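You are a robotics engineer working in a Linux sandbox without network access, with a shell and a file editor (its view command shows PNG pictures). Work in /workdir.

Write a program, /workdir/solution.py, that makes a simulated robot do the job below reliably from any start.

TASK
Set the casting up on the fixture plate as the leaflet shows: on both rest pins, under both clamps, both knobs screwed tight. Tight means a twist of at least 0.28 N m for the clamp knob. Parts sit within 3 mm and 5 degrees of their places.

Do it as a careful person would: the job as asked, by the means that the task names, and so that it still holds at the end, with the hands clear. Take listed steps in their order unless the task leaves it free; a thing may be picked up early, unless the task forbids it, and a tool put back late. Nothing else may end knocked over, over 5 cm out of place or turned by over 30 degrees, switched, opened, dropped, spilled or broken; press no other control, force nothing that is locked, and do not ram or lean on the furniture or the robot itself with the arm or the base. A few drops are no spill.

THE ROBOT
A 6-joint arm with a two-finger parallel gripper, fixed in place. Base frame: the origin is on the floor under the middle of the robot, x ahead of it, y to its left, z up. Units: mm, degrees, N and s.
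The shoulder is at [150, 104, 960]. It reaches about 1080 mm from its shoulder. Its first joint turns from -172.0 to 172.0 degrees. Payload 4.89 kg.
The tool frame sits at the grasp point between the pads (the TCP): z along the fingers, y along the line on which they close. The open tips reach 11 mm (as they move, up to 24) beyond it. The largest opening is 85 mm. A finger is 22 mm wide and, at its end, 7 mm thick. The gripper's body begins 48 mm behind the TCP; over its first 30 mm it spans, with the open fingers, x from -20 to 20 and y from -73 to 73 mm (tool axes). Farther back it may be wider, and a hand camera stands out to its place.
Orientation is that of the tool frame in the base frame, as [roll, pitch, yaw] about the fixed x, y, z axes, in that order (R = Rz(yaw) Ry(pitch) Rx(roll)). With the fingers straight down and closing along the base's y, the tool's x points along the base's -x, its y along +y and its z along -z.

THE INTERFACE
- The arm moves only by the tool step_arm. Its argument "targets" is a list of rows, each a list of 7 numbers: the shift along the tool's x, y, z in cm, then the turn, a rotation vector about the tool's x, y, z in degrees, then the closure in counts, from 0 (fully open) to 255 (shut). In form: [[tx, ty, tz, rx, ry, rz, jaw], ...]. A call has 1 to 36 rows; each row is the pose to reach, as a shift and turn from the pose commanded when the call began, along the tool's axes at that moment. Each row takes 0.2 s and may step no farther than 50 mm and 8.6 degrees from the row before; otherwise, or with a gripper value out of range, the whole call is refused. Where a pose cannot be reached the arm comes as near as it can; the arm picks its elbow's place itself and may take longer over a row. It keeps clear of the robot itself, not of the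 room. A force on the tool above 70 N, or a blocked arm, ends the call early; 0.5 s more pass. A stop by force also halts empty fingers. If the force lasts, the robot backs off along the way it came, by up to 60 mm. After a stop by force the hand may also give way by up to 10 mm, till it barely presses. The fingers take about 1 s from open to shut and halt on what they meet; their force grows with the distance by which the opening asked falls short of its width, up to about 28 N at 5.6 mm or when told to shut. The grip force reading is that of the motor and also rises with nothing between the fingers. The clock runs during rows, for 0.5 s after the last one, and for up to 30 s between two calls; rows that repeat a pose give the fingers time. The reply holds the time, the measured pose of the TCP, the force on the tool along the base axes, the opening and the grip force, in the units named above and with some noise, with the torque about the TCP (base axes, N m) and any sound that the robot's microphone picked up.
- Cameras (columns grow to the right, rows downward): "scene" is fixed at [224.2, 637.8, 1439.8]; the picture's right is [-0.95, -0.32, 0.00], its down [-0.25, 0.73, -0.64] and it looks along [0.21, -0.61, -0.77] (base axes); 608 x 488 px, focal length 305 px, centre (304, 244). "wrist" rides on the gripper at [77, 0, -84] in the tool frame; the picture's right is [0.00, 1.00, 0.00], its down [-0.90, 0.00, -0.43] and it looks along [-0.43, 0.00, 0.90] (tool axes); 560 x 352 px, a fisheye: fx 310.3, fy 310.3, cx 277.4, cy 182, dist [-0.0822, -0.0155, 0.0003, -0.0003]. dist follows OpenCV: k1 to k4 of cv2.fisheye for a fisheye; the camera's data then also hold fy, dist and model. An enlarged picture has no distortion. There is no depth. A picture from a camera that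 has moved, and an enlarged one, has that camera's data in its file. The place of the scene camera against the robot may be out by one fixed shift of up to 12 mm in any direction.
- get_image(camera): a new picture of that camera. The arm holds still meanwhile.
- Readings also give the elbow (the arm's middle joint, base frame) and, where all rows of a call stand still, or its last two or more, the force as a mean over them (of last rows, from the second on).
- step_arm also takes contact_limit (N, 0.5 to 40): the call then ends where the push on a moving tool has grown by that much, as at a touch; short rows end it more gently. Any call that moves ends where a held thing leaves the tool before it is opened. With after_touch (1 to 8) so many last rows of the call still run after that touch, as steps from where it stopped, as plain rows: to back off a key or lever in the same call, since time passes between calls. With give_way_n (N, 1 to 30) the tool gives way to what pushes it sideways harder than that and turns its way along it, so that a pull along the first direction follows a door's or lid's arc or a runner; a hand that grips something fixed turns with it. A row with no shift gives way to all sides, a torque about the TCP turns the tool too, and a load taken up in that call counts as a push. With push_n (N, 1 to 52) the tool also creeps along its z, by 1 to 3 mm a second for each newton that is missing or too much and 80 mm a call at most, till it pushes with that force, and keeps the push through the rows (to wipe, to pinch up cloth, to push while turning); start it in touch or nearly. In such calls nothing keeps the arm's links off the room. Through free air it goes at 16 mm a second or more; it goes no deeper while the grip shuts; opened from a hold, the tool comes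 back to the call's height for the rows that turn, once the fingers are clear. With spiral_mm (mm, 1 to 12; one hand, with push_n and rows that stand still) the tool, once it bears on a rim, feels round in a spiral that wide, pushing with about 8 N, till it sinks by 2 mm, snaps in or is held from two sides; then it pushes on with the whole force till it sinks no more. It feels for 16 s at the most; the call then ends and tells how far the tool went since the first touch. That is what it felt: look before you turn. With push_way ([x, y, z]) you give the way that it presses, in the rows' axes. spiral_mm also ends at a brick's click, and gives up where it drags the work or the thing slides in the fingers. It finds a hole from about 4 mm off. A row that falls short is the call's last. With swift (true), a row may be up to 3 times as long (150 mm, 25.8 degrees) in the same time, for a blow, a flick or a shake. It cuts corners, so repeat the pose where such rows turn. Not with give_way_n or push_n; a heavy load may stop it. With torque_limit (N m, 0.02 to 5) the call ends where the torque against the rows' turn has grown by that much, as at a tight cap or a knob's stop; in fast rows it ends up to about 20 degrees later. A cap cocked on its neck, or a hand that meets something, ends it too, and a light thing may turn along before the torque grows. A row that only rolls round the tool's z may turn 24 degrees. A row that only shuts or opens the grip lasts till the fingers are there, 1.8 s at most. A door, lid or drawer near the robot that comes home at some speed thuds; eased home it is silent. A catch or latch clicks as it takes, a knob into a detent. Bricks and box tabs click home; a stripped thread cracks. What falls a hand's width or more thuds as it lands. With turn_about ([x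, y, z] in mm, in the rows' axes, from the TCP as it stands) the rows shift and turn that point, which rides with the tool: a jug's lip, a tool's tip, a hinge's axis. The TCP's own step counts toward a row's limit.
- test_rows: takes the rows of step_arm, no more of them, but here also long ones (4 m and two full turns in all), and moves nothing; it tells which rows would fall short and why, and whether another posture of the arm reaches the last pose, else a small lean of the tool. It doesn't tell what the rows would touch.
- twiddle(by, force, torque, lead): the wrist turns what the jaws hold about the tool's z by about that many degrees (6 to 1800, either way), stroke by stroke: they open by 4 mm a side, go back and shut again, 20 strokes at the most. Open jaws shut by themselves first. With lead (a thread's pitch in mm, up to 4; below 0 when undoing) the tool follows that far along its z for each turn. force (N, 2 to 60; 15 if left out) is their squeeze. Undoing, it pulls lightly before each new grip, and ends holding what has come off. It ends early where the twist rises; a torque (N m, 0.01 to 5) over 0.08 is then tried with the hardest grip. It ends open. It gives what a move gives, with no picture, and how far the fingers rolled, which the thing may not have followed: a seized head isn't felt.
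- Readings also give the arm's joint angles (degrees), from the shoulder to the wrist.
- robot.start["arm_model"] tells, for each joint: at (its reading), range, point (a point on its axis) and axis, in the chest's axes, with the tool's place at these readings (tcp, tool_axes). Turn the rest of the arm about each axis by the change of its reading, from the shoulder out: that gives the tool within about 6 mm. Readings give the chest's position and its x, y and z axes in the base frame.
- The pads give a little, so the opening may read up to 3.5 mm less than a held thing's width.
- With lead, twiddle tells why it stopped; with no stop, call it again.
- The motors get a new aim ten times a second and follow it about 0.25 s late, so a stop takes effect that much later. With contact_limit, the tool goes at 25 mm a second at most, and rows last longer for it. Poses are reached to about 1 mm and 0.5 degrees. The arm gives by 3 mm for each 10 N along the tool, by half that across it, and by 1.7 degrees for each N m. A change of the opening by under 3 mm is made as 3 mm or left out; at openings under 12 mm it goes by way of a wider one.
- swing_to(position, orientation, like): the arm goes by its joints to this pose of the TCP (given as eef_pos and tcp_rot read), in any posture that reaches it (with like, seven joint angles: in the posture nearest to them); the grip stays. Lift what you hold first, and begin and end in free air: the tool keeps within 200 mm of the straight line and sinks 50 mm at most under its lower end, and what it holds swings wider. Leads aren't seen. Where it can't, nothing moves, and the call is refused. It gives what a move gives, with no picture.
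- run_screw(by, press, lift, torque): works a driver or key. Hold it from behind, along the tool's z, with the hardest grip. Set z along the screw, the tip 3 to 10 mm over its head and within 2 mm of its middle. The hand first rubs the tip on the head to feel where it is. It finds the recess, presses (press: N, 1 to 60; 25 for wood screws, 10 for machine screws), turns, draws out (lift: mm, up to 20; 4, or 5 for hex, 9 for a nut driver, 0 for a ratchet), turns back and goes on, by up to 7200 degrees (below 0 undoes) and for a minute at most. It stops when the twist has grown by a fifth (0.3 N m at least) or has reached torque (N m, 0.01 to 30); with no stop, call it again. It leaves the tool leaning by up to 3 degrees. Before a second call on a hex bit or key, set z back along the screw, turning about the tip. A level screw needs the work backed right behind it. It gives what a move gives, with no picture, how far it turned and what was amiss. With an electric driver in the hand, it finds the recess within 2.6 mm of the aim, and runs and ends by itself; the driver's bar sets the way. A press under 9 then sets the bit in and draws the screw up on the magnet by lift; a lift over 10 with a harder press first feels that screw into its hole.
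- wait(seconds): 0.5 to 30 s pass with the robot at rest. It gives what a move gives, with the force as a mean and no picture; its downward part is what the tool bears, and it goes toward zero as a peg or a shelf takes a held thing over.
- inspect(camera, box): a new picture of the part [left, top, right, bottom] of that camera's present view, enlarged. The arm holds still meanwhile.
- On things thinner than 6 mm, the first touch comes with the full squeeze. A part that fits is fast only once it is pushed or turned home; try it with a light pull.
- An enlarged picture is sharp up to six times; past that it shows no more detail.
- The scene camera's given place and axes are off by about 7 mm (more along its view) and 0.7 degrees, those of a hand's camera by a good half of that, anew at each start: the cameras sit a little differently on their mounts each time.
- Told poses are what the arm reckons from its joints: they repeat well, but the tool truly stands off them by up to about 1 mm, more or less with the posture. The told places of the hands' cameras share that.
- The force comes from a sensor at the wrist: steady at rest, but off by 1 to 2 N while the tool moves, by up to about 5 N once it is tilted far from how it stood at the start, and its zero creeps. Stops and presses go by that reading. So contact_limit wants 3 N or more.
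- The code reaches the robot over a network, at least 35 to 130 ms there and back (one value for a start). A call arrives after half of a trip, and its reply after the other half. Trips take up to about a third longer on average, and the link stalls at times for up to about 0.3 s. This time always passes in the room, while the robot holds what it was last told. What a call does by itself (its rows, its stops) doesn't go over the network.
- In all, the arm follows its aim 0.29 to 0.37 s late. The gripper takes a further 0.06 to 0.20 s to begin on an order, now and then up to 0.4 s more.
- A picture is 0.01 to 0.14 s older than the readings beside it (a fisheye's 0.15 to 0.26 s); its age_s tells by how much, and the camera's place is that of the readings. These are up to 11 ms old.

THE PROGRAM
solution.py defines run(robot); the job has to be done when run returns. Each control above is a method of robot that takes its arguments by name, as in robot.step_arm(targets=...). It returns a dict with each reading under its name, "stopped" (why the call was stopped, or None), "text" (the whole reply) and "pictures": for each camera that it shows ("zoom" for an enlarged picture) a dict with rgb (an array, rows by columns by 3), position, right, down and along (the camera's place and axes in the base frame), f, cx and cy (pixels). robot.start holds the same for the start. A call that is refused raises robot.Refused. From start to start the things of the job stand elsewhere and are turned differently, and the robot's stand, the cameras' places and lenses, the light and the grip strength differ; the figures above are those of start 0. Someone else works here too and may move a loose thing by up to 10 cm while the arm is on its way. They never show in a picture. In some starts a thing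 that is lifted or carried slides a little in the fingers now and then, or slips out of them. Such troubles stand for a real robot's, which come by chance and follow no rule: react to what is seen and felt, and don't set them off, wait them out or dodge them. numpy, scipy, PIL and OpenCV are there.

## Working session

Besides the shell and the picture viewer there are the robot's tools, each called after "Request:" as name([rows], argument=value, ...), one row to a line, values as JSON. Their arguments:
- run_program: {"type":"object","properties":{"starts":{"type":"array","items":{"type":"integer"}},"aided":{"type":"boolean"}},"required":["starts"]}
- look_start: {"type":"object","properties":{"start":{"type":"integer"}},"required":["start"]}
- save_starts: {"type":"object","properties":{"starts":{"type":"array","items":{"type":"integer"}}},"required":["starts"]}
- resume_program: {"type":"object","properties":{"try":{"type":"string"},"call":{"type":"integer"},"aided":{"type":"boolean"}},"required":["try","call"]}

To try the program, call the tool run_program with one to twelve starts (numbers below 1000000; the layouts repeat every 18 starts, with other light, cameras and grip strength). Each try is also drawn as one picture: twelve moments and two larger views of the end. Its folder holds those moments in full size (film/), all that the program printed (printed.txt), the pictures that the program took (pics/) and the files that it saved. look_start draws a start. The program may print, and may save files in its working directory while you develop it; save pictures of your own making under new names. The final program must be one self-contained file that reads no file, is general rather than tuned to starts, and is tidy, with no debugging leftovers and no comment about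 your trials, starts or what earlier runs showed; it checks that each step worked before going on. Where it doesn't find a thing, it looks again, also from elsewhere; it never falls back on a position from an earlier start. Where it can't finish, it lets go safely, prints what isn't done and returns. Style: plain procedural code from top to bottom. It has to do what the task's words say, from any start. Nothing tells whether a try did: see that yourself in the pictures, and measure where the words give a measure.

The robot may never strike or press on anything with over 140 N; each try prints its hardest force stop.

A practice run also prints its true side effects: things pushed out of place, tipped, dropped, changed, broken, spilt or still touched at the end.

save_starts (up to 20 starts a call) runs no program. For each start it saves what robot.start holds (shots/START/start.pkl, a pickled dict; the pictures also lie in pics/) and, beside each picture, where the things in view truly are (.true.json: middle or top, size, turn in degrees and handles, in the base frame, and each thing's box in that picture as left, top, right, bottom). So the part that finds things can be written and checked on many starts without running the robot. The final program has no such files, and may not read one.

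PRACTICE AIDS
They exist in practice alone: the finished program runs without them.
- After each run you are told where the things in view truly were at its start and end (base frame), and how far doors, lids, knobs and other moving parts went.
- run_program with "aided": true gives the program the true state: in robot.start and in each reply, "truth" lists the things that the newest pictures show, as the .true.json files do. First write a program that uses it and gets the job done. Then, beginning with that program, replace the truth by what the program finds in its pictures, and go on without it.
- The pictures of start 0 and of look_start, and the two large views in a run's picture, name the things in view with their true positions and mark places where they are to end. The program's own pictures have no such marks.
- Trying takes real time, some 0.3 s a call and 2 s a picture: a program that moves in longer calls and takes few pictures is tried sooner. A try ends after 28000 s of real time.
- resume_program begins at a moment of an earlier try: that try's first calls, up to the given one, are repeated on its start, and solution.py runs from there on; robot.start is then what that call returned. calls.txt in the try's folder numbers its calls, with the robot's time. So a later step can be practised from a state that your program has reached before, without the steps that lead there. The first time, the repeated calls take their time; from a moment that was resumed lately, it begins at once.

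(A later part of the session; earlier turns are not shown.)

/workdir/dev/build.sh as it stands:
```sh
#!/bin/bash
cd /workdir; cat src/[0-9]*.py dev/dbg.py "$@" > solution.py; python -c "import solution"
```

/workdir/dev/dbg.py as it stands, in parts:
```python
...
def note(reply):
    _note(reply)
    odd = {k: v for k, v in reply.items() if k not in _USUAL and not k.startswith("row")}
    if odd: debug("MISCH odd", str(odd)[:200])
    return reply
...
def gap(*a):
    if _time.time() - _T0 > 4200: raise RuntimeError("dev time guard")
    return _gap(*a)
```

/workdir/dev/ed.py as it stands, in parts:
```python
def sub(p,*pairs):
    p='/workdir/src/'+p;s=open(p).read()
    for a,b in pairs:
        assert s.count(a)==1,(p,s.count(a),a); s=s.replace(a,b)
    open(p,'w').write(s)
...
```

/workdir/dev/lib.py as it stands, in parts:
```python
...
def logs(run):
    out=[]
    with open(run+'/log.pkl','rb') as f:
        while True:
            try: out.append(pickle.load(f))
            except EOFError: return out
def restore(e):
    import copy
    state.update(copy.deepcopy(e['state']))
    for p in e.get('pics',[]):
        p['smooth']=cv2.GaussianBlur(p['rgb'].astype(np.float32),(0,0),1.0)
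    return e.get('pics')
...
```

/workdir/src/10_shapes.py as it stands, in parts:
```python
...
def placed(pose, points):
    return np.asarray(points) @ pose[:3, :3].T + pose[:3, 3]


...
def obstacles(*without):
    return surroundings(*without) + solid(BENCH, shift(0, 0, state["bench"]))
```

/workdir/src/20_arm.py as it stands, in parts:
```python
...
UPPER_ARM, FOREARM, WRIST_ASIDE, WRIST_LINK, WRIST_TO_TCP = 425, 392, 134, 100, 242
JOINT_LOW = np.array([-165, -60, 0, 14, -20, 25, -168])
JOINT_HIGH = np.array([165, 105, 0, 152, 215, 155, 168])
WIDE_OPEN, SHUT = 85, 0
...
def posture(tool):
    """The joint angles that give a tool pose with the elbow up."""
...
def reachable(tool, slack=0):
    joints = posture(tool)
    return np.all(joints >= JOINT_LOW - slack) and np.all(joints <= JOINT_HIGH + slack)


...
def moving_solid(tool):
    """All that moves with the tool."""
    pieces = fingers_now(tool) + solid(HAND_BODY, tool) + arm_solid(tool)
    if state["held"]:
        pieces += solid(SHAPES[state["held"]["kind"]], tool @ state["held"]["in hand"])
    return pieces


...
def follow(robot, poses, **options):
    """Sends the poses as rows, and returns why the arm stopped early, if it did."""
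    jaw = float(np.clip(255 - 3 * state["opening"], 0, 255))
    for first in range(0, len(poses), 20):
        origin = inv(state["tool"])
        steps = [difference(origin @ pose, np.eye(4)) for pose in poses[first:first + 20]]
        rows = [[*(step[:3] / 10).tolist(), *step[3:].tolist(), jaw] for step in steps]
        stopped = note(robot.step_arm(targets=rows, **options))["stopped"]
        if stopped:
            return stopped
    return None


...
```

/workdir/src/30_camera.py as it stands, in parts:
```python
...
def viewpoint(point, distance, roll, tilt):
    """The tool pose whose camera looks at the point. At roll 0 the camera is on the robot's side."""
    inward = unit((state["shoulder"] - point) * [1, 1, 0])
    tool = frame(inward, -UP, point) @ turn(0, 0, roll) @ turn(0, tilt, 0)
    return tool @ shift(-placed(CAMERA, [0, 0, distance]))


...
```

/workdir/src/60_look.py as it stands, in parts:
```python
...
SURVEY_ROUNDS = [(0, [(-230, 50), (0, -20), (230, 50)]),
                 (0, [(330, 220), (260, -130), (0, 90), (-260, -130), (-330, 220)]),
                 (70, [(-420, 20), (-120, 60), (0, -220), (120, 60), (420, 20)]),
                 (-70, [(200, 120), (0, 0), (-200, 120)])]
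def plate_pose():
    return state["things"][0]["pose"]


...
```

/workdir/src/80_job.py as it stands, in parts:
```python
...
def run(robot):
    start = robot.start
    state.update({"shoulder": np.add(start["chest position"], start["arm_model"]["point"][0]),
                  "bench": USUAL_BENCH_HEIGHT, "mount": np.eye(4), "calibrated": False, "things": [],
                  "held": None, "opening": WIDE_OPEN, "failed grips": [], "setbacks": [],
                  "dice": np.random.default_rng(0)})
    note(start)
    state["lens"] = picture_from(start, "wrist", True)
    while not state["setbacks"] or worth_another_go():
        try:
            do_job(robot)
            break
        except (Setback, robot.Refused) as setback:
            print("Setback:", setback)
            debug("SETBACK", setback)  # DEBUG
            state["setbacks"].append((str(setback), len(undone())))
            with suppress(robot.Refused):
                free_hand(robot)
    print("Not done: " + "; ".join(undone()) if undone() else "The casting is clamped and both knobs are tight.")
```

```bash
cd /workdir; cat src/40_plate.py src/50_fit.py
```

```text
# ------------------------------------------------------------------- plate

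USUAL_BENCH_HEIGHT = 745


def level_grid(half_x, half_y, cell):
    xs, ys = (np.arange(-(half // cell), half // cell + 1) * cell for half in (half_x, half_y))
    return np.stack(np.broadcast_arrays(xs[None], ys[:, None], 0.0), axis=-1)


def zone_share(image, zone):
    """The image's mean over the zone, laid round each of its cells in turn."""
    return cv2.filter2D(image.astype(np.float32), -1, (zone / zone.sum()).astype(np.float32))


def plate_guesses(picture):
    """Places where a grey oblong of the plate's size lies on wood, the likeliest first."""
    grid = level_grid(1100, 1100, 6) + (state["bench"] + 15) * UP
    pixels = project(picture, grid)
    red, green, blue = np.moveaxis(np.log(np.maximum(sample(picture["smooth"], pixels), 0) + 4), -1, 0)
    seen = in_frame(picture, pixels)
    wood = seen & (red - blue > 0.38) & (red - green > 0.03) & (red - green < 0.55)
    grey = seen & (abs(red - blue) < 0.38) & (abs(red - green) < 0.2)
    scores = np.zeros(seen.shape)
    for heading in range(0, 180, 10):
        outside = (abs(placed(turn(0, 0, heading), level_grid(204, 204, 6)))[..., :2] - [130, 55]).max(-1)
        scores = np.maximum(scores, zone_share(grey, outside < -5) * zone_share(wood, abs(outside - 31) < 19))
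    distance = norm(grid[..., :2] - state["shoulder"][:2], axis=-1)
    scores[(distance < 350) | (distance > 950)] = 0
    guesses = []
    while len(guesses) < 3 and scores.max() > 0.25:
        guesses.append(grid.reshape(-1, 3)[scores.argmax()])
        scores[norm(grid - guesses[-1], axis=-1) < 150] = 0
    return guesses


def plate_by_holes(picture):
    """The plate's pose from the pattern of its holes, or None."""
    grey = picture["smooth"].mean(2)
    eye, height = camera_pose(picture)[:3, 3], state["bench"] + PLATE_THICKNESS
    size = int(18 * picture["f"] / (eye[2] - height)) | 1
    around = cv2.morphologyEx(grey, cv2.MORPH_CLOSE, disc(size))
    _, _, stats, middles = cv2.connectedComponentsWithStats((grey < 0.78 * around).astype(np.uint8))
    round_spots = (stats[:, 4] > 0.55 * stats[:, 2] * stats[:, 3]) & (stats[:, 4] > 0.03 * size ** 2)
    spots = on_level(picture, middles[round_spots & (stats[:, 4] < size ** 2)], height)[:, :2] @ [1, 1j]
    pattern = HOLES[:, :2] @ [1, 1j]
    best, most = None, 10
    for a in spots:
        for b in spots[abs(abs(spots - a) / 76 - 1) < 0.3]:
            for column in np.unique(HOLES[:, 0]):
                misses = abs(((a + b) / 2 + (pattern - column) * (b - a) / 76j)[:, None] - spots)
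                met = misses.min(1) < 3.5
                if met.sum() > most:
                    best, most = np.polyfit(pattern[met], spots[misses.argmin(1)[met]], 1), met.sum()
    if best is None:
        return None
    middle = eye + ([best[1].real, best[1].imag, height] - eye) / abs(best[0])
    pose = shift(middle) @ turn(0, 0, np.angle(best[0], deg=True))
    return pose if pose[:3, 1] @ (middle - state["shoulder"]) > 0 else pose @ turn(0, 0, 180)


def hole_sightings(picture, plate, search):
    """The plate's holes whose rims show clearly, and the pixels of their middles."""
    ways = np.linspace(0, 2 * np.pi, 32, endpoint=False)
    ring = np.c_[np.cos(ways), np.sin(ways), np.zeros(32)]
    holes, pixels = [], []
    for hole in HOLES:
        brass = hole[1] == 0 and hole[0] != 0
        radius = 10 if brass else 4.5
        radii = radius + np.arange(-search, search, 0.05)
        spokes = project(picture, placed(plate, hole + ring[:, None] * radii[:, None]))
        values = sample(picture["smooth"], spokes) @ ([-1, 0, 1] if brass else [1, 1, 1])
        rim = radii[np.gradient(cv2.blur(values, (7, 1)), axis=1).argmax(1)]
        circle = np.linalg.lstsq(ring + UP, rim, rcond=None)[0]
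        if (in_frame(picture, spokes).all() and abs(circle[2] - radius) < 0.25 * search
                and np.std((ring + UP) @ circle - rim) < 0.11 * search):
            holes.append(hole)
            pixels.append(project(picture, placed(plate, hole + circle * [1, 1, 0])))
    return np.reshape(holes, (-1, 3)), np.reshape(pixels, (-1, 2))


def find_plate(robot):
    """Looks for the plate where the scene camera suggests it, and then all round the robot."""
    ahead = unit((state["tool"][:3, 3] - state["shoulder"]) * [1, 1, 0])
    for heading in (None, None, 0, 45, 90, -45, -90):
        if heading is None:
            guesses = plate_guesses(picture_from(robot.get_image(camera="scene"), "scene", False))
        else:
            guesses = [placed(turn(0, 0, heading), 650 * ahead) + state["bench"] * UP]
        for guess in guesses:
            for _ in range(3):
                views = [viewpoint(guess, 450, 0, tilt) for tilt in (0, -8, -16, -24)]
                views = [view for view in views if reachable(view)]
                if not views or move(robot, views[0], 40):
                    break
                note(robot.wait(seconds=0.5))
                plate = plate_by_holes(close_picture(robot, guess, 175))
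                if plate is not None and norm((plate[:3, 3] - guess)[:2]) < 45:
                    return plate
                nearby = plate_guesses(wide_picture(robot)) if plate is None else [plate[:3, 3]]
                if not nearby:
                    break
                guess = nearby[0]
    raise Setback("the fixture plate wasn't found")


def calibrate(robot, plate):
    """Finds the plate's pose together with the way the hand's camera sits on its mount."""
    middle = plate["pose"][:3, 3]
    pictures = []
    for roll, tilt in ((-60, 20), (-130, 0), (0, -15), (65, 0), (135, 15)):
        views = [viewpoint(middle, distance, roll, tilt * share)
                 for distance in (270, 240) for share in (1, 0.5, 0)]
        for view in [view for view in views if reachable(view)][:1]:
            travel(robot, view)
            pictures.append(close_picture(robot, middle, 125))
    keep("calib", pics=pictures)  # DEBUG
    first_guess = plate["pose"]

    def misfit(values):
        state["mount"] = nudged(np.eye(4), values[:6])
        plate["pose"] = nudged(first_guess, np.insert(values[6:], 3, [0, 0]))
        return np.concatenate([(project(picture, placed(plate["pose"], holes)) - pixels).ravel()
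                               for picture, holes, pixels in sightings]
                              + [values[:6] / [20, 20, 20, 2, 2, 2], values[6:] / 100])

    own_poses = [(picture, plate_by_holes(picture)) for picture in pictures]
    sightings = [(picture, *hole_sightings(picture, pose, 2)) for picture, pose in own_poses if pose is not None]
    values = least_squares(misfit, np.zeros(10), loss="soft_l1", f_scale=0.3).x
    misfit(values)
    sightings = [(picture, *hole_sightings(picture, plate["pose"], 1.6)) for picture in pictures]
    errors = misfit(least_squares(misfit, values, loss="soft_l1", f_scale=0.3).x)
    debug("calibration", difference(state["mount"], np.eye(4)), plate["pose"][:3, 3], [len(s[1]) for s in sightings], errors.std())  # DEBUG
    if sum(len(holes) >= 6 for _, holes, _ in sightings) < 3 or np.median(abs(errors)) > 0.8:
        raise Setback("the plate's holes weren't seen clearly")
    state["bench"] = plate["pose"][2, 3] - PLATE_THICKNESS


# ------------------------------------------------- fitting shapes to pictures

def chroma(picture):
    """Each pixel's red and blue against its green, and its brightness, as logarithms."""
    logs = np.log(picture["smooth"] + 4)
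    return logs[..., ::2] - logs[..., 1:2], logs.max(2)


def ramp(value, none, full):
    return np.clip((value - none) / (full - none), 0, 1).astype(np.float32)


def tint(picture, colour):
    """How surely each pixel has the colour. The bench's wood gives the white balance."""
    if "tints" not in picture:
        ratios, level = chroma(picture)
        red, blue = np.moveaxis(ratios - state["wood"], -1, 0)
        size = int(50 * picture["f"] / (camera_pose(picture)[2, 3] - state["bench"]))
        dip = cv2.morphologyEx(level, cv2.MORPH_CLOSE, np.ones((size, size), np.uint8)) - level
        neutral = ramp(blue - red, 0.1, 0.4)
        tints = {"blue": np.minimum(ramp(blue - red, 0.65, 1.0), ramp(-red, 0.24, 0.38)),
                 "red": np.minimum(ramp(red, 0.14, 0.28), ramp(red + blue, 0.2, 0.38)),
                 "orange": ramp(red - blue, 0.15, 0.4)}
        plain = 1 - np.max(list(tints.values()), axis=0)
        on_wood = 1 - outline_mask(picture, [p for p in surroundings() if p["colour"] in ("grey", "pale", "printed")])
        tints["black"] = plain * np.maximum(ramp(dip + 0.6 * neutral, 0.78, 1.12),
                                            on_wood * ramp(blue - red, 0.28, 0.42))
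        tints["pale"] = plain * ramp(blue - red, 0.17, 0.32) * ramp(level - np.median(level), -0.6, -0.3)
        tints["printed"] = tints["pale"]
        tints["wood"] = ramp(np.hypot(1.5 * red, blue), 0.3, 0.18)
        picture["tints"] = tints
    return picture["tints"][colour]


def outline_points(picture, kind, pose, others):
    """Points on the visible outline of a thing: their places, pixels, outward ways and colours."""
    eye, pieces = camera_pose(picture)[:3, 3], solid(SHAPES[kind], pose)
    found = []
    for model, piece in zip(SHAPES[kind], pieces):
        edges = model["edges"] @ pose[:3, :3].T
        edges[:, 0] += pose[:3, 3]
        edges = edges[np.einsum("ijk,ik->ij", edges[:, 2:], edges[:, 0] - eye).prod(1) < 0]
        for other, margin in [(p, 0.2) for p in pieces if p is not piece] + [(p, 1) for p in others]:
            entry = ray_entry(other, eye, edges[:, 0], margin)
            edges = edges[np.isinf(entry) if other["colour"] == piece["colour"] else entry > 1]
        points = edges[:, 0]
        pixels = project(picture, points)
        ways = unit(project(picture, points + 0.1 * edges[:, 1]) - pixels) @ [[0, 1], [-1, 0]]
        outward = project(picture, points + 0.1 * (edges[:, 2] + edges[:, 3])) - pixels
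        ways *= np.sign((ways * outward).sum(1, keepdims=True))
        seen = in_frame(picture, pixels, 4)
        if seen.any():
            found.append((points[seen], pixels[seen], ways[seen], piece["colour"]))
    return found


def edge_offsets(picture, pixels, ways, colour, search):
    """How many pixels out along each way the colour ends; nan where no edge shows."""
    steps = np.arange(-search - 3, search + 3.1, 0.5)
    lines = pixels[:, None] + ways[:, None] * steps[:, None]
    values = np.maximum(sample(picture["smooth"], lines), 0)
    slope = norm(np.gradient(values, axis=1), axis=2)
    contrast = (slope / (norm(values, axis=2) + 25))[:, 5:-5]
    merit = np.sqrt(contrast) * (1 - 0.35 * (steps[5:-5] / search) ** 2)
    if colour != "steel":
        share = np.clip(sample(tint(picture, colour), lines), 0, 1)
        merit *= (0.15 + share[:, :-10]) * (1.3 - share[:, 10:])
    peaks = (slope[:, 5:-5] > slope[:, 4:-6]) & (slope[:, 5:-5] >= slope[:, 6:-4]) & (contrast > 0.012)
    index = (merit * peaks).argmax(1) + 5
    before, at, after = (slope[np.arange(len(index)), index + k] for k in (-1, 0, 1))
    offsets = steps[index] + 0.25 * (after - before) / np.maximum(2 * at - before - after, 1e-6)
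    return np.where(peaks.any(1), offsets, np.nan)


# How far from an outline an edge is looked for, round by round.
BROAD, NARROW = (4, 3, 2, 2, 1.2, 0.8), (1.6, 1.2, 0.8)


def fit_outline(kind, pose, pictures, others, firmness, searches=BROAD):
    """Shifts and turns a thing till its outline lies on the pictures' edges.

    firmness is a 6 x 6 matrix that weighs any step away from the given pose.
    Returns the new pose and the share of the outline that the pictures bear out.
    """
    first, support = pose, 0.0
    extent = max(piece["radius"] + norm(piece["middle"]) for piece in SHAPES[kind]) + 10
    in_line = []
    for picture in pictures:
        eye = camera_pose(picture)[:3, 3]
        in_line.append([p for p in others + picture["fingers"]
                        if norm(np.cross(unit(pose[:3, 3] - eye), p["middle"] - eye)) < p["radius"] + extent])
    for search in searches:
        rows, misses, allowed = [], [], []
        for picture, near in zip(pictures, in_line):
            scale = picture["f"] / norm(pose[:3, 3] - camera_pose(picture)[:3, 3])
            for points, pixels, ways, colour in outline_points(picture, kind, pose, near):
                pull = ((project(picture, points[:, None] + 0.1 * np.eye(3)) - pixels[:, None])
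                        * ways[:, None]).sum(2) * 10 / scale
                rows.append(np.c_[pull, np.radians(np.cross(points - pose[:3, 3], pull))])
                misses.append(edge_offsets(picture, pixels, ways, colour, max(search * scale, 2)) / scale)
                allowed.append(np.full(len(points), max(0.35, 0.8 / scale)))
        if sum(map(len, rows)) < 12:
            return pose, 0.0
        rows, allowed = np.concatenate(rows), np.concatenate(allowed)
        misses = np.nan_to_num(np.concatenate(misses), nan=1e3)
        step = np.zeros(6)
        for spread in search * np.array([1, 0.7, 0.5, 0.35, 0.3]):
            weights = 1 / (1 + ((misses - rows @ step) / np.maximum(spread, allowed)) ** 2)
            step = np.linalg.lstsq(np.r_[rows * weights[:, None], firmness],
                                   np.r_[misses * weights, firmness @ difference(first, pose)], rcond=None)[0]
        pose, support = nudged(pose, step), np.mean(abs(misses - rows @ step) < allowed)
    return pose, support


def middle_of(kind, pose):
    return placed(pose, SHAPES[kind][0]["middle"])


def lowest_point(kind, pose):
    return min(placed(pose, piece["corners"])[:, 2].min() for piece in SHAPES[kind])


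def colour_gain(picture, colour, others, scale):
    """A shrunk picture that is positive where the colour shows and nothing known explains it."""
    known = outline_mask(picture, picture["fingers"] + [p for p in others if p["colour"] == colour], scale)
    share = cv2.resize(tint(picture, colour), known.shape[::-1], interpolation=cv2.INTER_AREA)
    return np.where(known, np.minimum(2 * share - 1, 0), 2 * share - 1)


def main_mask(picture, kind, pose, scale=1.0):
    """The pixels at which a thing shows its main colour; steel passes for black."""
    shape = [piece for piece in SHAPES[kind] if piece["colour"] != "orange"]
    return outline_mask(picture, solid(shape, pose), scale)


EDGE_WAYS = np.array([(np.cos(a), np.sin(a)) for a in np.radians(range(0, 180, 15))], np.float32)


def edge_maps(picture, scale):
    """Shrunk pictures, each showing the edges that face one way."""
    image = picture["smooth"]
    down, right = np.gradient(image, axis=(0, 1))
    slopes = np.array([norm(right * way[0] + down * way[1], axis=2) for way in EDGE_WAYS])
    steepest = slopes.max(0) + 1e-6
    clear = ramp(steepest / (norm(image, axis=2) + 25), 0.015, 0.05)
    spread = np.ones((int(1.5 / scale) | 1,) * 2, np.uint8)
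    maps = [cv2.dilate(clear * (slope / steepest) ** 12, spread) for slope in slopes]
    return np.array([cv2.GaussianBlur(cv2.resize(one, None, fx=scale, fy=scale, interpolation=cv2.INTER_AREA),
                                      (0, 0), 0.7) for one in maps])


SEARCH_REACH = 24


def search_view(picture, kind, spot, others):
    """What a picture shows round a spot, at a millimetre to the pixel."""
    scale = norm(spot - camera_pose(picture)[:3, 3]) / picture["f"]
    edges = np.pad(edge_maps(picture, scale), ((0,), (SEARCH_REACH,), (SEARCH_REACH,)))
    return {"picture": picture, "scale": scale, "gain": colour_gain(picture, SHAPES[kind][0]["colour"], others, scale),
            "edges": sliding_window_view(edges, (2 * SEARCH_REACH + 1,) * 2, (1, 2))}


def likely_poses(kind, rotations, spot, offsets, views):
    """Each rotation at the offset from the spot where it suits the views best, with a score; the best first."""
    moves = [(project(view["picture"], spot + offsets) - project(view["picture"], spot)) * view["scale"]
             for view in views]
    moves = np.clip(np.round(moves).astype(int) + SEARCH_REACH, 0, 2 * SEARCH_REACH)
    found = []
    for rotation in rotations:
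        pose = shift(spot - middle_of(kind, rotation)) @ rotation
        scores = np.where(lowest_point(kind, pose) + offsets[:, 2] > state["bench"] - 3, 0.0, -9)
        for view, move in zip(views, moves):
            mask = main_mask(view["picture"], kind, pose, view["scale"]).astype(np.float32)
            match = 0.3 * cv2.matchTemplate(np.pad(view["gain"], SEARCH_REACH), mask, cv2.TM_CCORR) / (mask.sum() + 1)
            outline = outline_points(view["picture"], kind, pose, [])
            if outline:
                pixels, ways = (np.concatenate([piece[k] for piece in outline]) for k in (1, 2))
                columns, rows = ((pixels + 0.5) * view["scale"]).astype(int).T
                match += view["edges"][abs(ways @ EDGE_WAYS.T).argmax(1), rows, columns].mean(0)
            scores += match[move[:, 1], move[:, 0]]
        found.append((scores.max(), shift(offsets[scores.argmax()]) @ pose))
    return sorted(found, key=lambda one: -one[0])


# The sides to which each kind of part is tried tilted.
PART_SIDES = {"pin": (0,), "knob": (0, 30), "casting": (0, 90), "clamp": (0, 90, 180, 270)}


def credibility(kind, pose, others):
    """0 for a part that would stick in the plate or the bench, below 1 if it would float or stick in another."""
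    own, bench = solid(SHAPES[kind], pose), solid(BENCH, shift(0, 0, state["bench"]))
    body, bodies = ([piece for piece in pieces if piece["colour"] != "steel"] for pieces in (own, others))
    if gap(own, bench) < -3 or gap(body, [piece for piece in others if piece["colour"] == "grey"]) < -3:
        return 0
    return 0.8 if gap(own, others + bench) > 3.5 or gap(body, bodies) < -5 else 1


def shows_right_side(picture, pose):
    """The casting's outline is alike from above and below, but only its boss ends in bare metal."""
    facing = unit(camera_pose(picture)[:3, 3] - pose[:3, 3]) @ pose[:3, 2]
    ring = [placed(pose @ turn(0, 0, way), [13.5, 0, 30 * (facing > 0)]) for way in range(0, 360, 15)]
    red = np.mean(sample(tint(picture, "red"), project(picture, [ring])) > 0.5)
    if state.get("verbose"): print("ring", round(facing, 2), round(red, 2))  # DEBUG
    return abs(facing) < 0.6 or (red < 0.5 if facing > 0 else red > 0.85)


def recognise(kinds, spot, pictures, others):
    """The part, of kinds of one colour, that the pictures show near the spot; or None."""
    offsets = np.mgrid[-18:18:25j, -18:18:25j, -18:18:25j].reshape(3, -1).T
    views = [search_view(picture, kinds[0], spot, others) for picture in pictures]
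    results = []
    for kind in kinds:
        starts = []
        for tilt in (0, 23, 45, 63, 90, 127, 155, 180):
            rotations = [turn(0, 0, heading) @ turn(0, tilt, 0) @ turn(0, 0, side)
                         for side in PART_SIDES[kind][:4 if tilt % 180 else 1] for heading in range(0, 360, 15)]
            starts += likely_poses(kind, rotations, spot, offsets, views)[:2 if tilt % 180 else 1]
        starts = [pose for _, pose in starts[:1] + sorted(starts[1:], key=lambda one: -one[0])[:3]]
        middle = shift(SHAPES[kind][0]["middle"])
        for start in starts + [pose @ middle @ turn(180, 0, 0) @ inv(middle) for pose in starts]:
            pose, support = fit_outline(kind, start, pictures, others, 0.03 * np.eye(6))
            gains = np.concatenate([view["gain"][main_mask(view["picture"], kind, pose, view["scale"]) > 0]
                                    for view in views])
            if state.get("verbose"): print(kind, round(angle(start[:3, 2], UP)), round(angle(pose[:3, 2], UP)), round(support, 2), round(gains.mean(), 2), round(lowest_point(kind, pose) - state["bench"], 1), middle_of(kind, start) - spot)  # DEBUG
            if (support > 0.6 and gains.sum() > 0.1 * len(gains) and credibility(kind, pose, others)
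                    and (kind != "casting" or any(shows_right_side(picture, pose) for picture in pictures))):
                score = support * gains.sum() ** 0.5 * credibility(kind, pose, others)
                results.append((score, {"kind": kind, "pose": pose}))
                results[-1][1]["support"] = round(float(support), 2)  # DEBUG
    return max(results, key=lambda result: result[0])[1] if results else None
```

```bash
cd /workdir/dev; cat > e.py <<'E'
from ed import *
sub('20_arm.py',
("JOINT_LOW = np.array([-165, -60, 0,", "JOINT_LOW = np.array([-106, -15, 0,"),
("JOINT_HIGH = np.array([165, 105,", "JOINT_HIGH = np.array([118, 105,"),
('''    joints = posture(tool)
    return np.all(joints >= JOINT_LOW - slack) and np.all(joints <= JOINT_HIGH + slack)
''','''    """Whether the joints stay in their ranges, and the elbow clear of the robot's own stand."""
    joints = posture(tool)
    return (np.all(joints >= JOINT_LOW - slack) and np.all(joints <= JOINT_HIGH + slack)
            and joints[0] - 2.5 * joints[1] < 108 + slack)
'''),
('''        stopped = note(robot.step_arm(targets=rows, **options))["stopped"]
        if stopped:
            return stopped
''','''        reply = note(robot.step_arm(targets=rows, **options))
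        if reply["stopped"] or "out of reach" in reply["text"]:
            return reply["stopped"] or "the arm fell short of a pose"
'''))
sub('80_job.py',("except (Setback, robot.Refused) as setback:","except (Setback, robot.Refused, ValueError, cv2.error) as setback:"))
E
cat ed.py; python e.py; sed -i "s/and not k.startswith(\"row\")}/and not k.startswith((\"row\", \"stops so\"))}/" dbg.py; ./build.sh
cat > t_views.py <<'E'
from lib import *
for r in sorted(glob.glob('/workdir/runs/01[58]_*')):
    L=logs(r); restore(L[-1]); out=[]
    for roll,points in SURVEY_ROUNDS:
        s=''
        for x,y in points:
            point=placed(plate_pose(),[x,y,-20])
            ok=[t for t in range(10,-30,-5) if reachable(viewpoint(point,450,roll,t)) and gap(moving_solid(viewpoint(point,450,roll,t)),obstacles())>=30]
            s+=' %3s'%(ok[0] if ok else 'x')
        out.append(s)
    print(r[-11:],' |'.join(out))
E
python t_views.py
```

```text
def sub(p,*pairs):
    p='/workdir/src/'+p;s=open(p).read()
    for a,b in pairs:
        assert s.count(a)==1,(p,s.count(a),a); s=s.replace(a,b)
    open(p,'w').write(s)
def between(p,a,b,new):
    p='/workdir/src/'+p;s=open(p).read()
    i=s.index(a);j=s.index(b,i) if b else len(s)
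    open(p,'w').write(s[:i]+new+s[j:])
015_start37   10  10  10 |  -5  10  10  10   5 |  10  10  10  10   0 |  10  10  10
015_start40   10  10  10 |   5  10  10  10   5 |  10  10 -20  10  10 |  10  10  10
015_start41   10  10  10 |  -5  10  10  10   5 |  10  10  10  10 -15 |   5  10  10
015_start44   10  10  10 |  -5  10  10  10   5 |  10  10  10  10   5 |  10  10  10
015_start45   10  10  10 |   0  10  10  10   5 |  10  10  10  10  10 |  10  10  10
015_start46   10  10   5 | -15  10  10  10   5 |  10  10  10  10   x | -20  10  10
015_start47   10  10  10 |  -5  10  10  10   5 |  10  10  10  10 -15 |   0  10  10
015_start48    0  10  10 |  10  10  10   5 -15 |   x   0  10  10  10 |  10  10   x
015_start49   10  10  10 | -10  10  10  10   5 |  10  10  10  10 -20 |  -5  10  10
015_start51   10  10  10 | -10  10  10  10   5 |  10  10  10  10 -20 |  -5  10  10
015_start52   10  10  10 |   0  10  10  10  10 |  10  10  10  10   0 |  10  10  10
015_start53   10  10  10 |  -5  10  10  10  10 |  10  10  10  10  -5 |  10  10  10
018_start72   10  10  10 |   0  10  10  10  10 |  10  10  10  10   5 |  10  10  10
018_start74   10  10  10 |  -5  10  10  10   5 |  10  10  10  10 -10 |   5  10  10
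018_start77   10  10  10 |  -5  10  10  10   5 |  10  10  10  10 -15 |   0  10  10
018_start79   10  10   5 | -10  10  10  10   5 |  10  10  10  10   x | -10  10  10
018_start80   10  10  10 |  -5  10  10  10   5 |  10  10  10  10   0 |  10  10  10
018_start84    5  10  10 |   5  10  10  10 -10 |   x  10  10  10   5 |  10  10 -10
018_start86   10  10  10 |  -5  10  10  10   5 |  10  10  10  10  -5 |   5  10  10
018_start89   10  10  10 |  -5  10  10  10  10 |  10  10  10  10 -10 |  10  10  10
```

Request:
run_program(starts=[108,109,110,111,112,113,114,115,116,117,118,119])

```text
start 108: the program ran to its end; ended at 1220 s after 388 calls; force stops 0; side effects: none; picture: runs/022_start108/film.png
truly, at the start (base frame, mm): bearing casting middle [321.0, 446.0, 764.0], turned 50.0 degrees; rest pin middle [413.0, 518.0, 766.0], turned 55.0 degrees; heel clamp middle [651.0, 62.0, 757.0], turned 101.0 degrees; rest pin middle [390.0, 438.0, 766.0], turned 42.0 degrees; heel clamp middle [719.0, 374.0, 757.0], turned -140.0 degrees; clamp knob middle [904.0, 224.0, 762.0], turned -121.0 degrees; clamp knob middle [749.0, 126.0, 762.0], turned -95.0 degrees; leaflet middle [778.0, 533.0, 882.0], turned -41.0 degrees
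truly, at the end (base frame, mm): bearing casting middle [597.0, 315.0, 793.0], turned -42.0 degrees; heel clamp middle [539.0, 368.0, 787.0], turned 138.0 degrees; rest pin middle [625.0, 290.0, 773.0], turned -9.0 degrees; heel clamp middle [655.0, 263.0, 787.0], turned -42.0 degrees; clamp knob middle [653.0, 265.0, 819.0], turned -38.0 degrees; clamp knob middle [541.0, 366.0, 819.0], turned -8.0 degrees; leaflet middle [778.0, 533.0, 882.0], turned -41.0 degrees
Setback: the pin is no longer where it was
The casting is clamped and both knobs are tight.

start 109: the program ran to its end; ended at 1002 s after 293 calls; force stops 0; side effects: none; picture: runs/022_start109/film.png
truly, at the start (base frame, mm): bearing casting middle [49.0, 771.0, 750.0], turned 4.0 degrees; rest pin middle [-65.0, 588.0, 752.0], turned -163.0 degrees; heel clamp middle [358.0, 805.0, 743.0], turned -158.0 degrees; rest pin middle [97.0, 717.0, 752.0], turned 106.0 degrees; heel clamp middle [463.0, 531.0, 743.0], turned 128.0 degrees; clamp knob middle [149.0, 565.0, 749.0], turned -89.0 degrees; clamp knob middle [216.0, 797.0, 749.0], turned -62.0 degrees
truly, at the end (base frame, mm): bearing casting middle [108.0, 651.0, 779.0], turned 11.0 degrees; heel clamp middle [29.0, 637.0, 774.0], turned -169.0 degrees; rest pin middle [145.0, 658.0, 759.0], turned 14.0 degrees; heel clamp middle [185.0, 664.0, 774.0], turned 10.0 degrees; clamp knob middle [34.0, 637.0, 806.0], turned -29.0 degrees; clamp knob middle [181.0, 664.0, 806.0], turned 5.0 degrees; leaflet middle [10.0, 920.0, 868.0], turned 13.0 degrees
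The casting is clamped and both knobs are tight.

start 110: the program ran to its end; ended at 1023 s after 299 calls; force stops 0; side effects: none; picture: runs/022_start110/film.png
truly, at the start (base frame, mm): bearing casting middle [457.0, 628.0, 762.0], turned -149.0 degrees; rest pin middle [478.0, 328.0, 764.0], turned 161.0 degrees; heel clamp middle [742.0, 30.0, 755.0], turned 68.0 degrees; rest pin middle [601.0, 436.0, 764.0], turned 163.0 degrees; heel clamp middle [774.0, 322.0, 755.0], turned 3.0 degrees; clamp knob middle [660.0, 118.0, 760.0], turned 1.0 degrees; clamp knob middle [921.0, 112.0, 760.0], turned 169.0 degrees
truly, at the end (base frame, mm): bearing casting middle [658.0, 289.0, 791.0], turned 132.0 degrees; heel clamp middle [606.0, 349.0, 785.0], turned 132.0 degrees; rest pin middle [684.0, 261.0, 771.0], turned 59.0 degrees; heel clamp middle [710.0, 231.0, 785.0], turned -48.0 degrees; clamp knob middle [608.0, 345.0, 817.0], turned 91.0 degrees; clamp knob middle [708.0, 234.0, 817.0], turned -113.0 degrees; leaflet middle [876.0, 482.0, 880.0], turned -51.0 degrees
The casting is clamped and both knobs are tight.

start 111: the program ran to its end; ended at 971 s after 290 calls; force stops 0; side effects: none; picture: runs/022_start111/film.png
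truly, at the start (base frame, mm): bearing casting middle [60.0, 608.0, 749.0], turned -128.0 degrees; rest pin middle [131.0, 869.0, 751.0], turned -116.0 degrees; heel clamp middle [395.0, 354.0, 742.0], turned 60.0 degrees; rest pin middle [451.0, 674.0, 751.0], turned -101.0 degrees; heel clamp middle [480.0, 455.0, 742.0], turned -84.0 degrees; clamp knob middle [143.0, 584.0, 747.0], turned -90.0 degrees; clamp knob middle [328.0, 709.0, 747.0], turned -141.0 degrees
truly, at the end (base frame, mm): bearing casting middle [323.0, 577.0, 778.0], turned 169.0 degrees; rest pin middle [361.0, 570.0, 758.0], turned -86.0 degrees; heel clamp middle [400.0, 562.0, 772.0], turned -11.0 degrees; heel clamp middle [246.0, 592.0, 772.0], turned 169.0 degrees; clamp knob middle [249.0, 591.0, 804.0], turned -45.0 degrees; clamp knob middle [397.0, 563.0, 804.0], turned -75.0 degrees; leaflet middle [394.0, 869.0, 866.0], turned -19.0 degrees
The casting is clamped and both knobs are tight.

start 112: the program ran to its end; ended at 1088 s after 335 calls; force stops 0; side effects: none; picture: runs/022_start112/film.png
truly, at the start (base frame, mm): bearing casting middle [294.0, 765.0, 765.0], turned 124.0 degrees; rest pin middle [327.0, 500.0, 767.0], turned -51.0 degrees; heel clamp middle [794.0, 457.0, 758.0], turned -105.0 degrees; rest pin middle [585.0, 475.0, 762.0], turned -17.0 degrees; heel clamp middle [684.0, 363.0, 768.0], turned 3.0 degrees; clamp knob middle [627.0, 443.0, 763.0], turned -1.0 degrees; clamp knob middle [519.0, 526.0, 763.0], turned -119.0 degrees
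truly, at the end (base frame, mm): bearing casting middle [480.0, 434.0, 794.0], turned -42.0 degrees; heel clamp middle [539.0, 382.0, 788.0], turned -42.0 degrees; rest pin middle [509.0, 409.0, 774.0], turned -100.0 degrees; heel clamp middle [421.0, 487.0, 788.0], turned 138.0 degrees; clamp knob middle [424.0, 484.0, 820.0], turned 114.0 degrees; clamp knob middle [536.0, 384.0, 820.0], turned -76.0 degrees; leaflet middle [619.0, 662.0, 883.0], turned -42.0 degrees
The casting is clamped and both knobs are tight.

start 113: the program ran to its end; ended at 1032 s after 326 calls; force stops 0; side effects: none; picture: runs/022_start113/film.png
truly, at the start (base frame, mm): bearing casting middle [-11.0, 544.0, 760.0], turned -88.0 degrees; rest pin middle [-23.0, 679.0, 762.0], turned 138.0 degrees; heel clamp middle [500.0, 607.0, 753.0], turned 57.0 degrees; rest pin middle [290.0, 477.0, 762.0], turned -1.0 degrees; heel clamp middle [512.0, 709.0, 753.0], turned 56.0 degrees; clamp knob middle [408.0, 459.0, 759.0], turned 167.0 degrees; clamp knob middle [288.0, 533.0, 759.0], turned -77.0 degrees
truly, at the end (base frame, mm): bearing casting middle [248.0, 636.0, 789.0], turned -177.0 degrees; rest pin middle [286.0, 638.0, 769.0], turned 95.0 degrees; heel clamp middle [170.0, 631.0, 784.0], turned -177.0 degrees; heel clamp middle [326.0, 641.0, 784.0], turned 3.0 degrees; clamp knob middle [323.0, 640.0, 816.0], turned -116.0 degrees; clamp knob middle [173.0, 631.0, 816.0], turned -3.0 degrees; leaflet middle [337.0, 921.0, 878.0], turned 19.0 degrees
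Setback: the knob is no longer where it was
The casting is clamped and both knobs are tight.

start 114: the program ran to its end; ended at 1028 s after 306 calls; force stops 0; side effects: none; picture: runs/022_start114/film.png
truly, at the start (base frame, mm): bearing casting middle [707.0, 112.0, 748.0], turned 53.0 degrees; rest pin middle [796.0, 57.0, 750.0], turned 164.0 degrees; heel clamp middle [729.0, -167.0, 749.0], turned 39.0 degrees; rest pin middle [627.0, -77.0, 750.0], turned -46.0 degrees; heel clamp middle [627.0, -577.0, 741.0], turned 1.0 degrees; clamp knob middle [777.0, -458.0, 746.0], turned 102.0 degrees; clamp knob middle [639.0, -511.0, 746.0], turned 96.0 degrees
truly, at the end (base frame, mm): bearing casting middle [644.0, -248.0, 777.0], turned -89.0 degrees; rest pin middle [645.0, -286.0, 757.0], turned 122.0 degrees; heel clamp middle [645.0, -326.0, 771.0], turned -90.0 degrees; heel clamp middle [644.0, -170.0, 771.0], turned 90.0 degrees; clamp knob middle [645.0, -323.0, 803.0], turned 149.0 degrees; clamp knob middle [643.0, -173.0, 803.0], turned 156.0 degrees; leaflet middle [952.0, -224.0, 865.0], turned -89.0 degrees
The casting is clamped and both knobs are tight.

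start 115: the program ran to its end; ended at 1029 s after 296 calls; force stops 0; side effects: none; picture: runs/022_start115/film.png
truly, at the start (base frame, mm): bearing casting middle [39.0, 635.0, 749.0], turned -177.0 degrees; rest pin middle [76.0, 761.0, 751.0], turned -41.0 degrees; heel clamp middle [557.0, 481.0, 742.0], turned -3.0 degrees; rest pin middle [107.0, 485.0, 751.0], turned 23.0 degrees; heel clamp middle [575.0, 622.0, 753.0], turned -26.0 degrees; clamp knob middle [262.0, 728.0, 748.0], turned 50.0 degrees; clamp knob middle [387.0, 741.0, 748.0], turned -91.0 degrees; leaflet middle [263.0, 940.0, 867.0], turned -6.0 degrees
truly, at the end (base frame, mm): bearing casting middle [342.0, 634.0, 778.0], turned -179.0 degrees; rest pin middle [381.0, 634.0, 758.0], turned -88.0 degrees; heel clamp middle [265.0, 633.0, 773.0], turned -179.0 degrees; heel clamp middle [421.0, 635.0, 773.0], turned 1.0 degrees; clamp knob middle [418.0, 635.0, 805.0], turned -123.0 degrees; clamp knob middle [268.0, 633.0, 805.0], turned -53.0 degrees; leaflet middle [263.0, 940.0, 867.0], turned -6.0 degrees
The casting is clamped and both knobs are tight.

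start 116: the program ran to its end; ended at 1488 s after 515 calls; force stops 0; side effects: none; picture: runs/022_start116/film.png
truly, at the start (base frame, mm): bearing casting middle [66.0, 735.0, 759.0], turned -170.0 degrees; rest pin middle [-146.0, 798.0, 761.0], turned -83.0 degrees; heel clamp middle [310.0, 438.0, 752.0], turned 97.0 degrees; rest pin middle [205.0, 498.0, 761.0], turned 113.0 degrees; heel clamp middle [414.0, 642.0, 752.0], turned -134.0 degrees; clamp knob middle [264.0, 736.0, 757.0], turned 162.0 degrees; clamp knob middle [194.0, 770.0, 757.0], turned 87.0 degrees; leaflet middle [109.0, 910.0, 876.0], turned 6.0 degrees
truly, at the end (base frame, mm): bearing casting middle [161.0, 630.0, 788.0], turned -175.0 degrees; rest pin middle [199.0, 633.0, 768.0], turned 67.0 degrees; heel clamp middle [239.0, 636.0, 782.0], turned 4.0 degrees; heel clamp middle [83.0, 623.0, 782.0], turned -175.0 degrees; clamp knob middle [86.0, 623.0, 814.0], turned -145.0 degrees; clamp knob middle [236.0, 636.0, 814.0], turned 127.0 degrees; leaflet middle [110.0, 911.0, 876.0], turned 6.0 degrees
Setback: stopped in row 10: the held thing left the tool; the commanded pose is now the measured one
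Setback: stopped in row 6: the held thing left the tool; the commanded pose is now the measured one
The casting is clamped and both knobs are tight.

start 117: the program ran to its end; ended at 1162 s after 362 calls; force stops 0; side effects: none; picture: runs/022_start117/film.png
truly, at the start (base frame, mm): bearing casting middle [619.0, -339.0, 756.0], turned -72.0 degrees; rest pin middle [644.0, -535.0, 758.0], turned 62.0 degrees; heel clamp middle [385.0, -670.0, 760.0], turned 23.0 degrees; rest pin middle [580.0, -488.0, 758.0], turned -96.0 degrees; heel clamp middle [335.0, -830.0, 749.0], turned -173.0 degrees; clamp knob middle [515.0, -598.0, 755.0], turned 69.0 degrees; clamp knob middle [308.0, -711.0, 755.0], turned 48.0 degrees
truly, at the end (base frame, mm): bearing casting middle [477.0, -481.0, 785.0], turned -134.0 degrees; rest pin middle [451.0, -508.0, 765.0], turned 108.0 degrees; heel clamp middle [532.0, -425.0, 780.0], turned 46.0 degrees; heel clamp middle [423.0, -537.0, 780.0], turned -135.0 degrees; clamp knob middle [425.0, -535.0, 812.0], turned 121.0 degrees; clamp knob middle [529.0, -427.0, 812.0], turned 126.0 degrees; leaflet middle [740.0, -656.0, 874.0], turned -130.0 degrees
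Setback: the pin is no longer where it was
The casting is clamped and both knobs are tight.

start 118: the program ran to its end; ended at 1087 s after 339 calls; force stops 0; side effects: none; picture: runs/022_start118/film.png
truly, at the start (base frame, mm): bearing casting middle [28.0, 612.0, 756.0], turned 163.0 degrees; rest pin middle [260.0, 783.0, 758.0], turned -95.0 degrees; heel clamp middle [644.0, 836.0, 748.0], turned 178.0 degrees; rest pin middle [369.0, 729.0, 753.0], turned 115.0 degrees; heel clamp middle [493.0, 680.0, 757.0], turned 46.0 degrees; clamp knob middle [396.0, 790.0, 754.0], turned 3.0 degrees; clamp knob middle [496.0, 582.0, 754.0], turned 105.0 degrees
truly, at the end (base frame, mm): bearing casting middle [364.0, 652.0, 785.0], turned 3.0 degrees; heel clamp middle [442.0, 656.0, 779.0], turned 3.0 degrees; rest pin middle [402.0, 654.0, 765.0], turned 85.0 degrees; heel clamp middle [286.0, 649.0, 779.0], turned -177.0 degrees; clamp knob middle [439.0, 656.0, 811.0], turned 63.0 degrees; clamp knob middle [289.0, 649.0, 811.0], turned 124.0 degrees; leaflet middle [297.0, 946.0, 873.0], turned 1.0 degrees
The casting is clamped and both knobs are tight.

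start 119: the program ran to its end; ended at 1061 s after 324 calls; force stops 0; side effects: none; picture: runs/022_start119/film.png
truly, at the start (base frame, mm): bearing casting middle [275.0, 468.0, 751.0], turned 59.0 degrees; rest pin middle [535.0, 650.0, 753.0], turned 119.0 degrees; heel clamp middle [838.0, 556.0, 744.0], turned 160.0 degrees; rest pin middle [239.0, 855.0, 753.0], turned -164.0 degrees; heel clamp middle [410.0, 604.0, 753.0], turned 93.0 degrees; clamp knob middle [712.0, 557.0, 750.0], turned -49.0 degrees; clamp knob middle [603.0, 439.0, 750.0], turned 161.0 degrees
truly, at the end (base frame, mm): bearing casting middle [426.0, 562.0, 780.0], turned -13.0 degrees; heel clamp middle [350.0, 581.0, 775.0], turned 166.0 degrees; rest pin middle [463.0, 554.0, 760.0], turned 155.0 degrees; heel clamp middle [502.0, 544.0, 775.0], turned -14.0 degrees; clamp knob middle [499.0, 546.0, 807.0], turned 31.0 degrees; clamp knob middle [353.0, 580.0, 807.0], turned -173.0 degrees; leaflet middle [573.0, 826.0, 869.0], turned -11.0 degrees
The casting is clamped and both knobs are tight.
```

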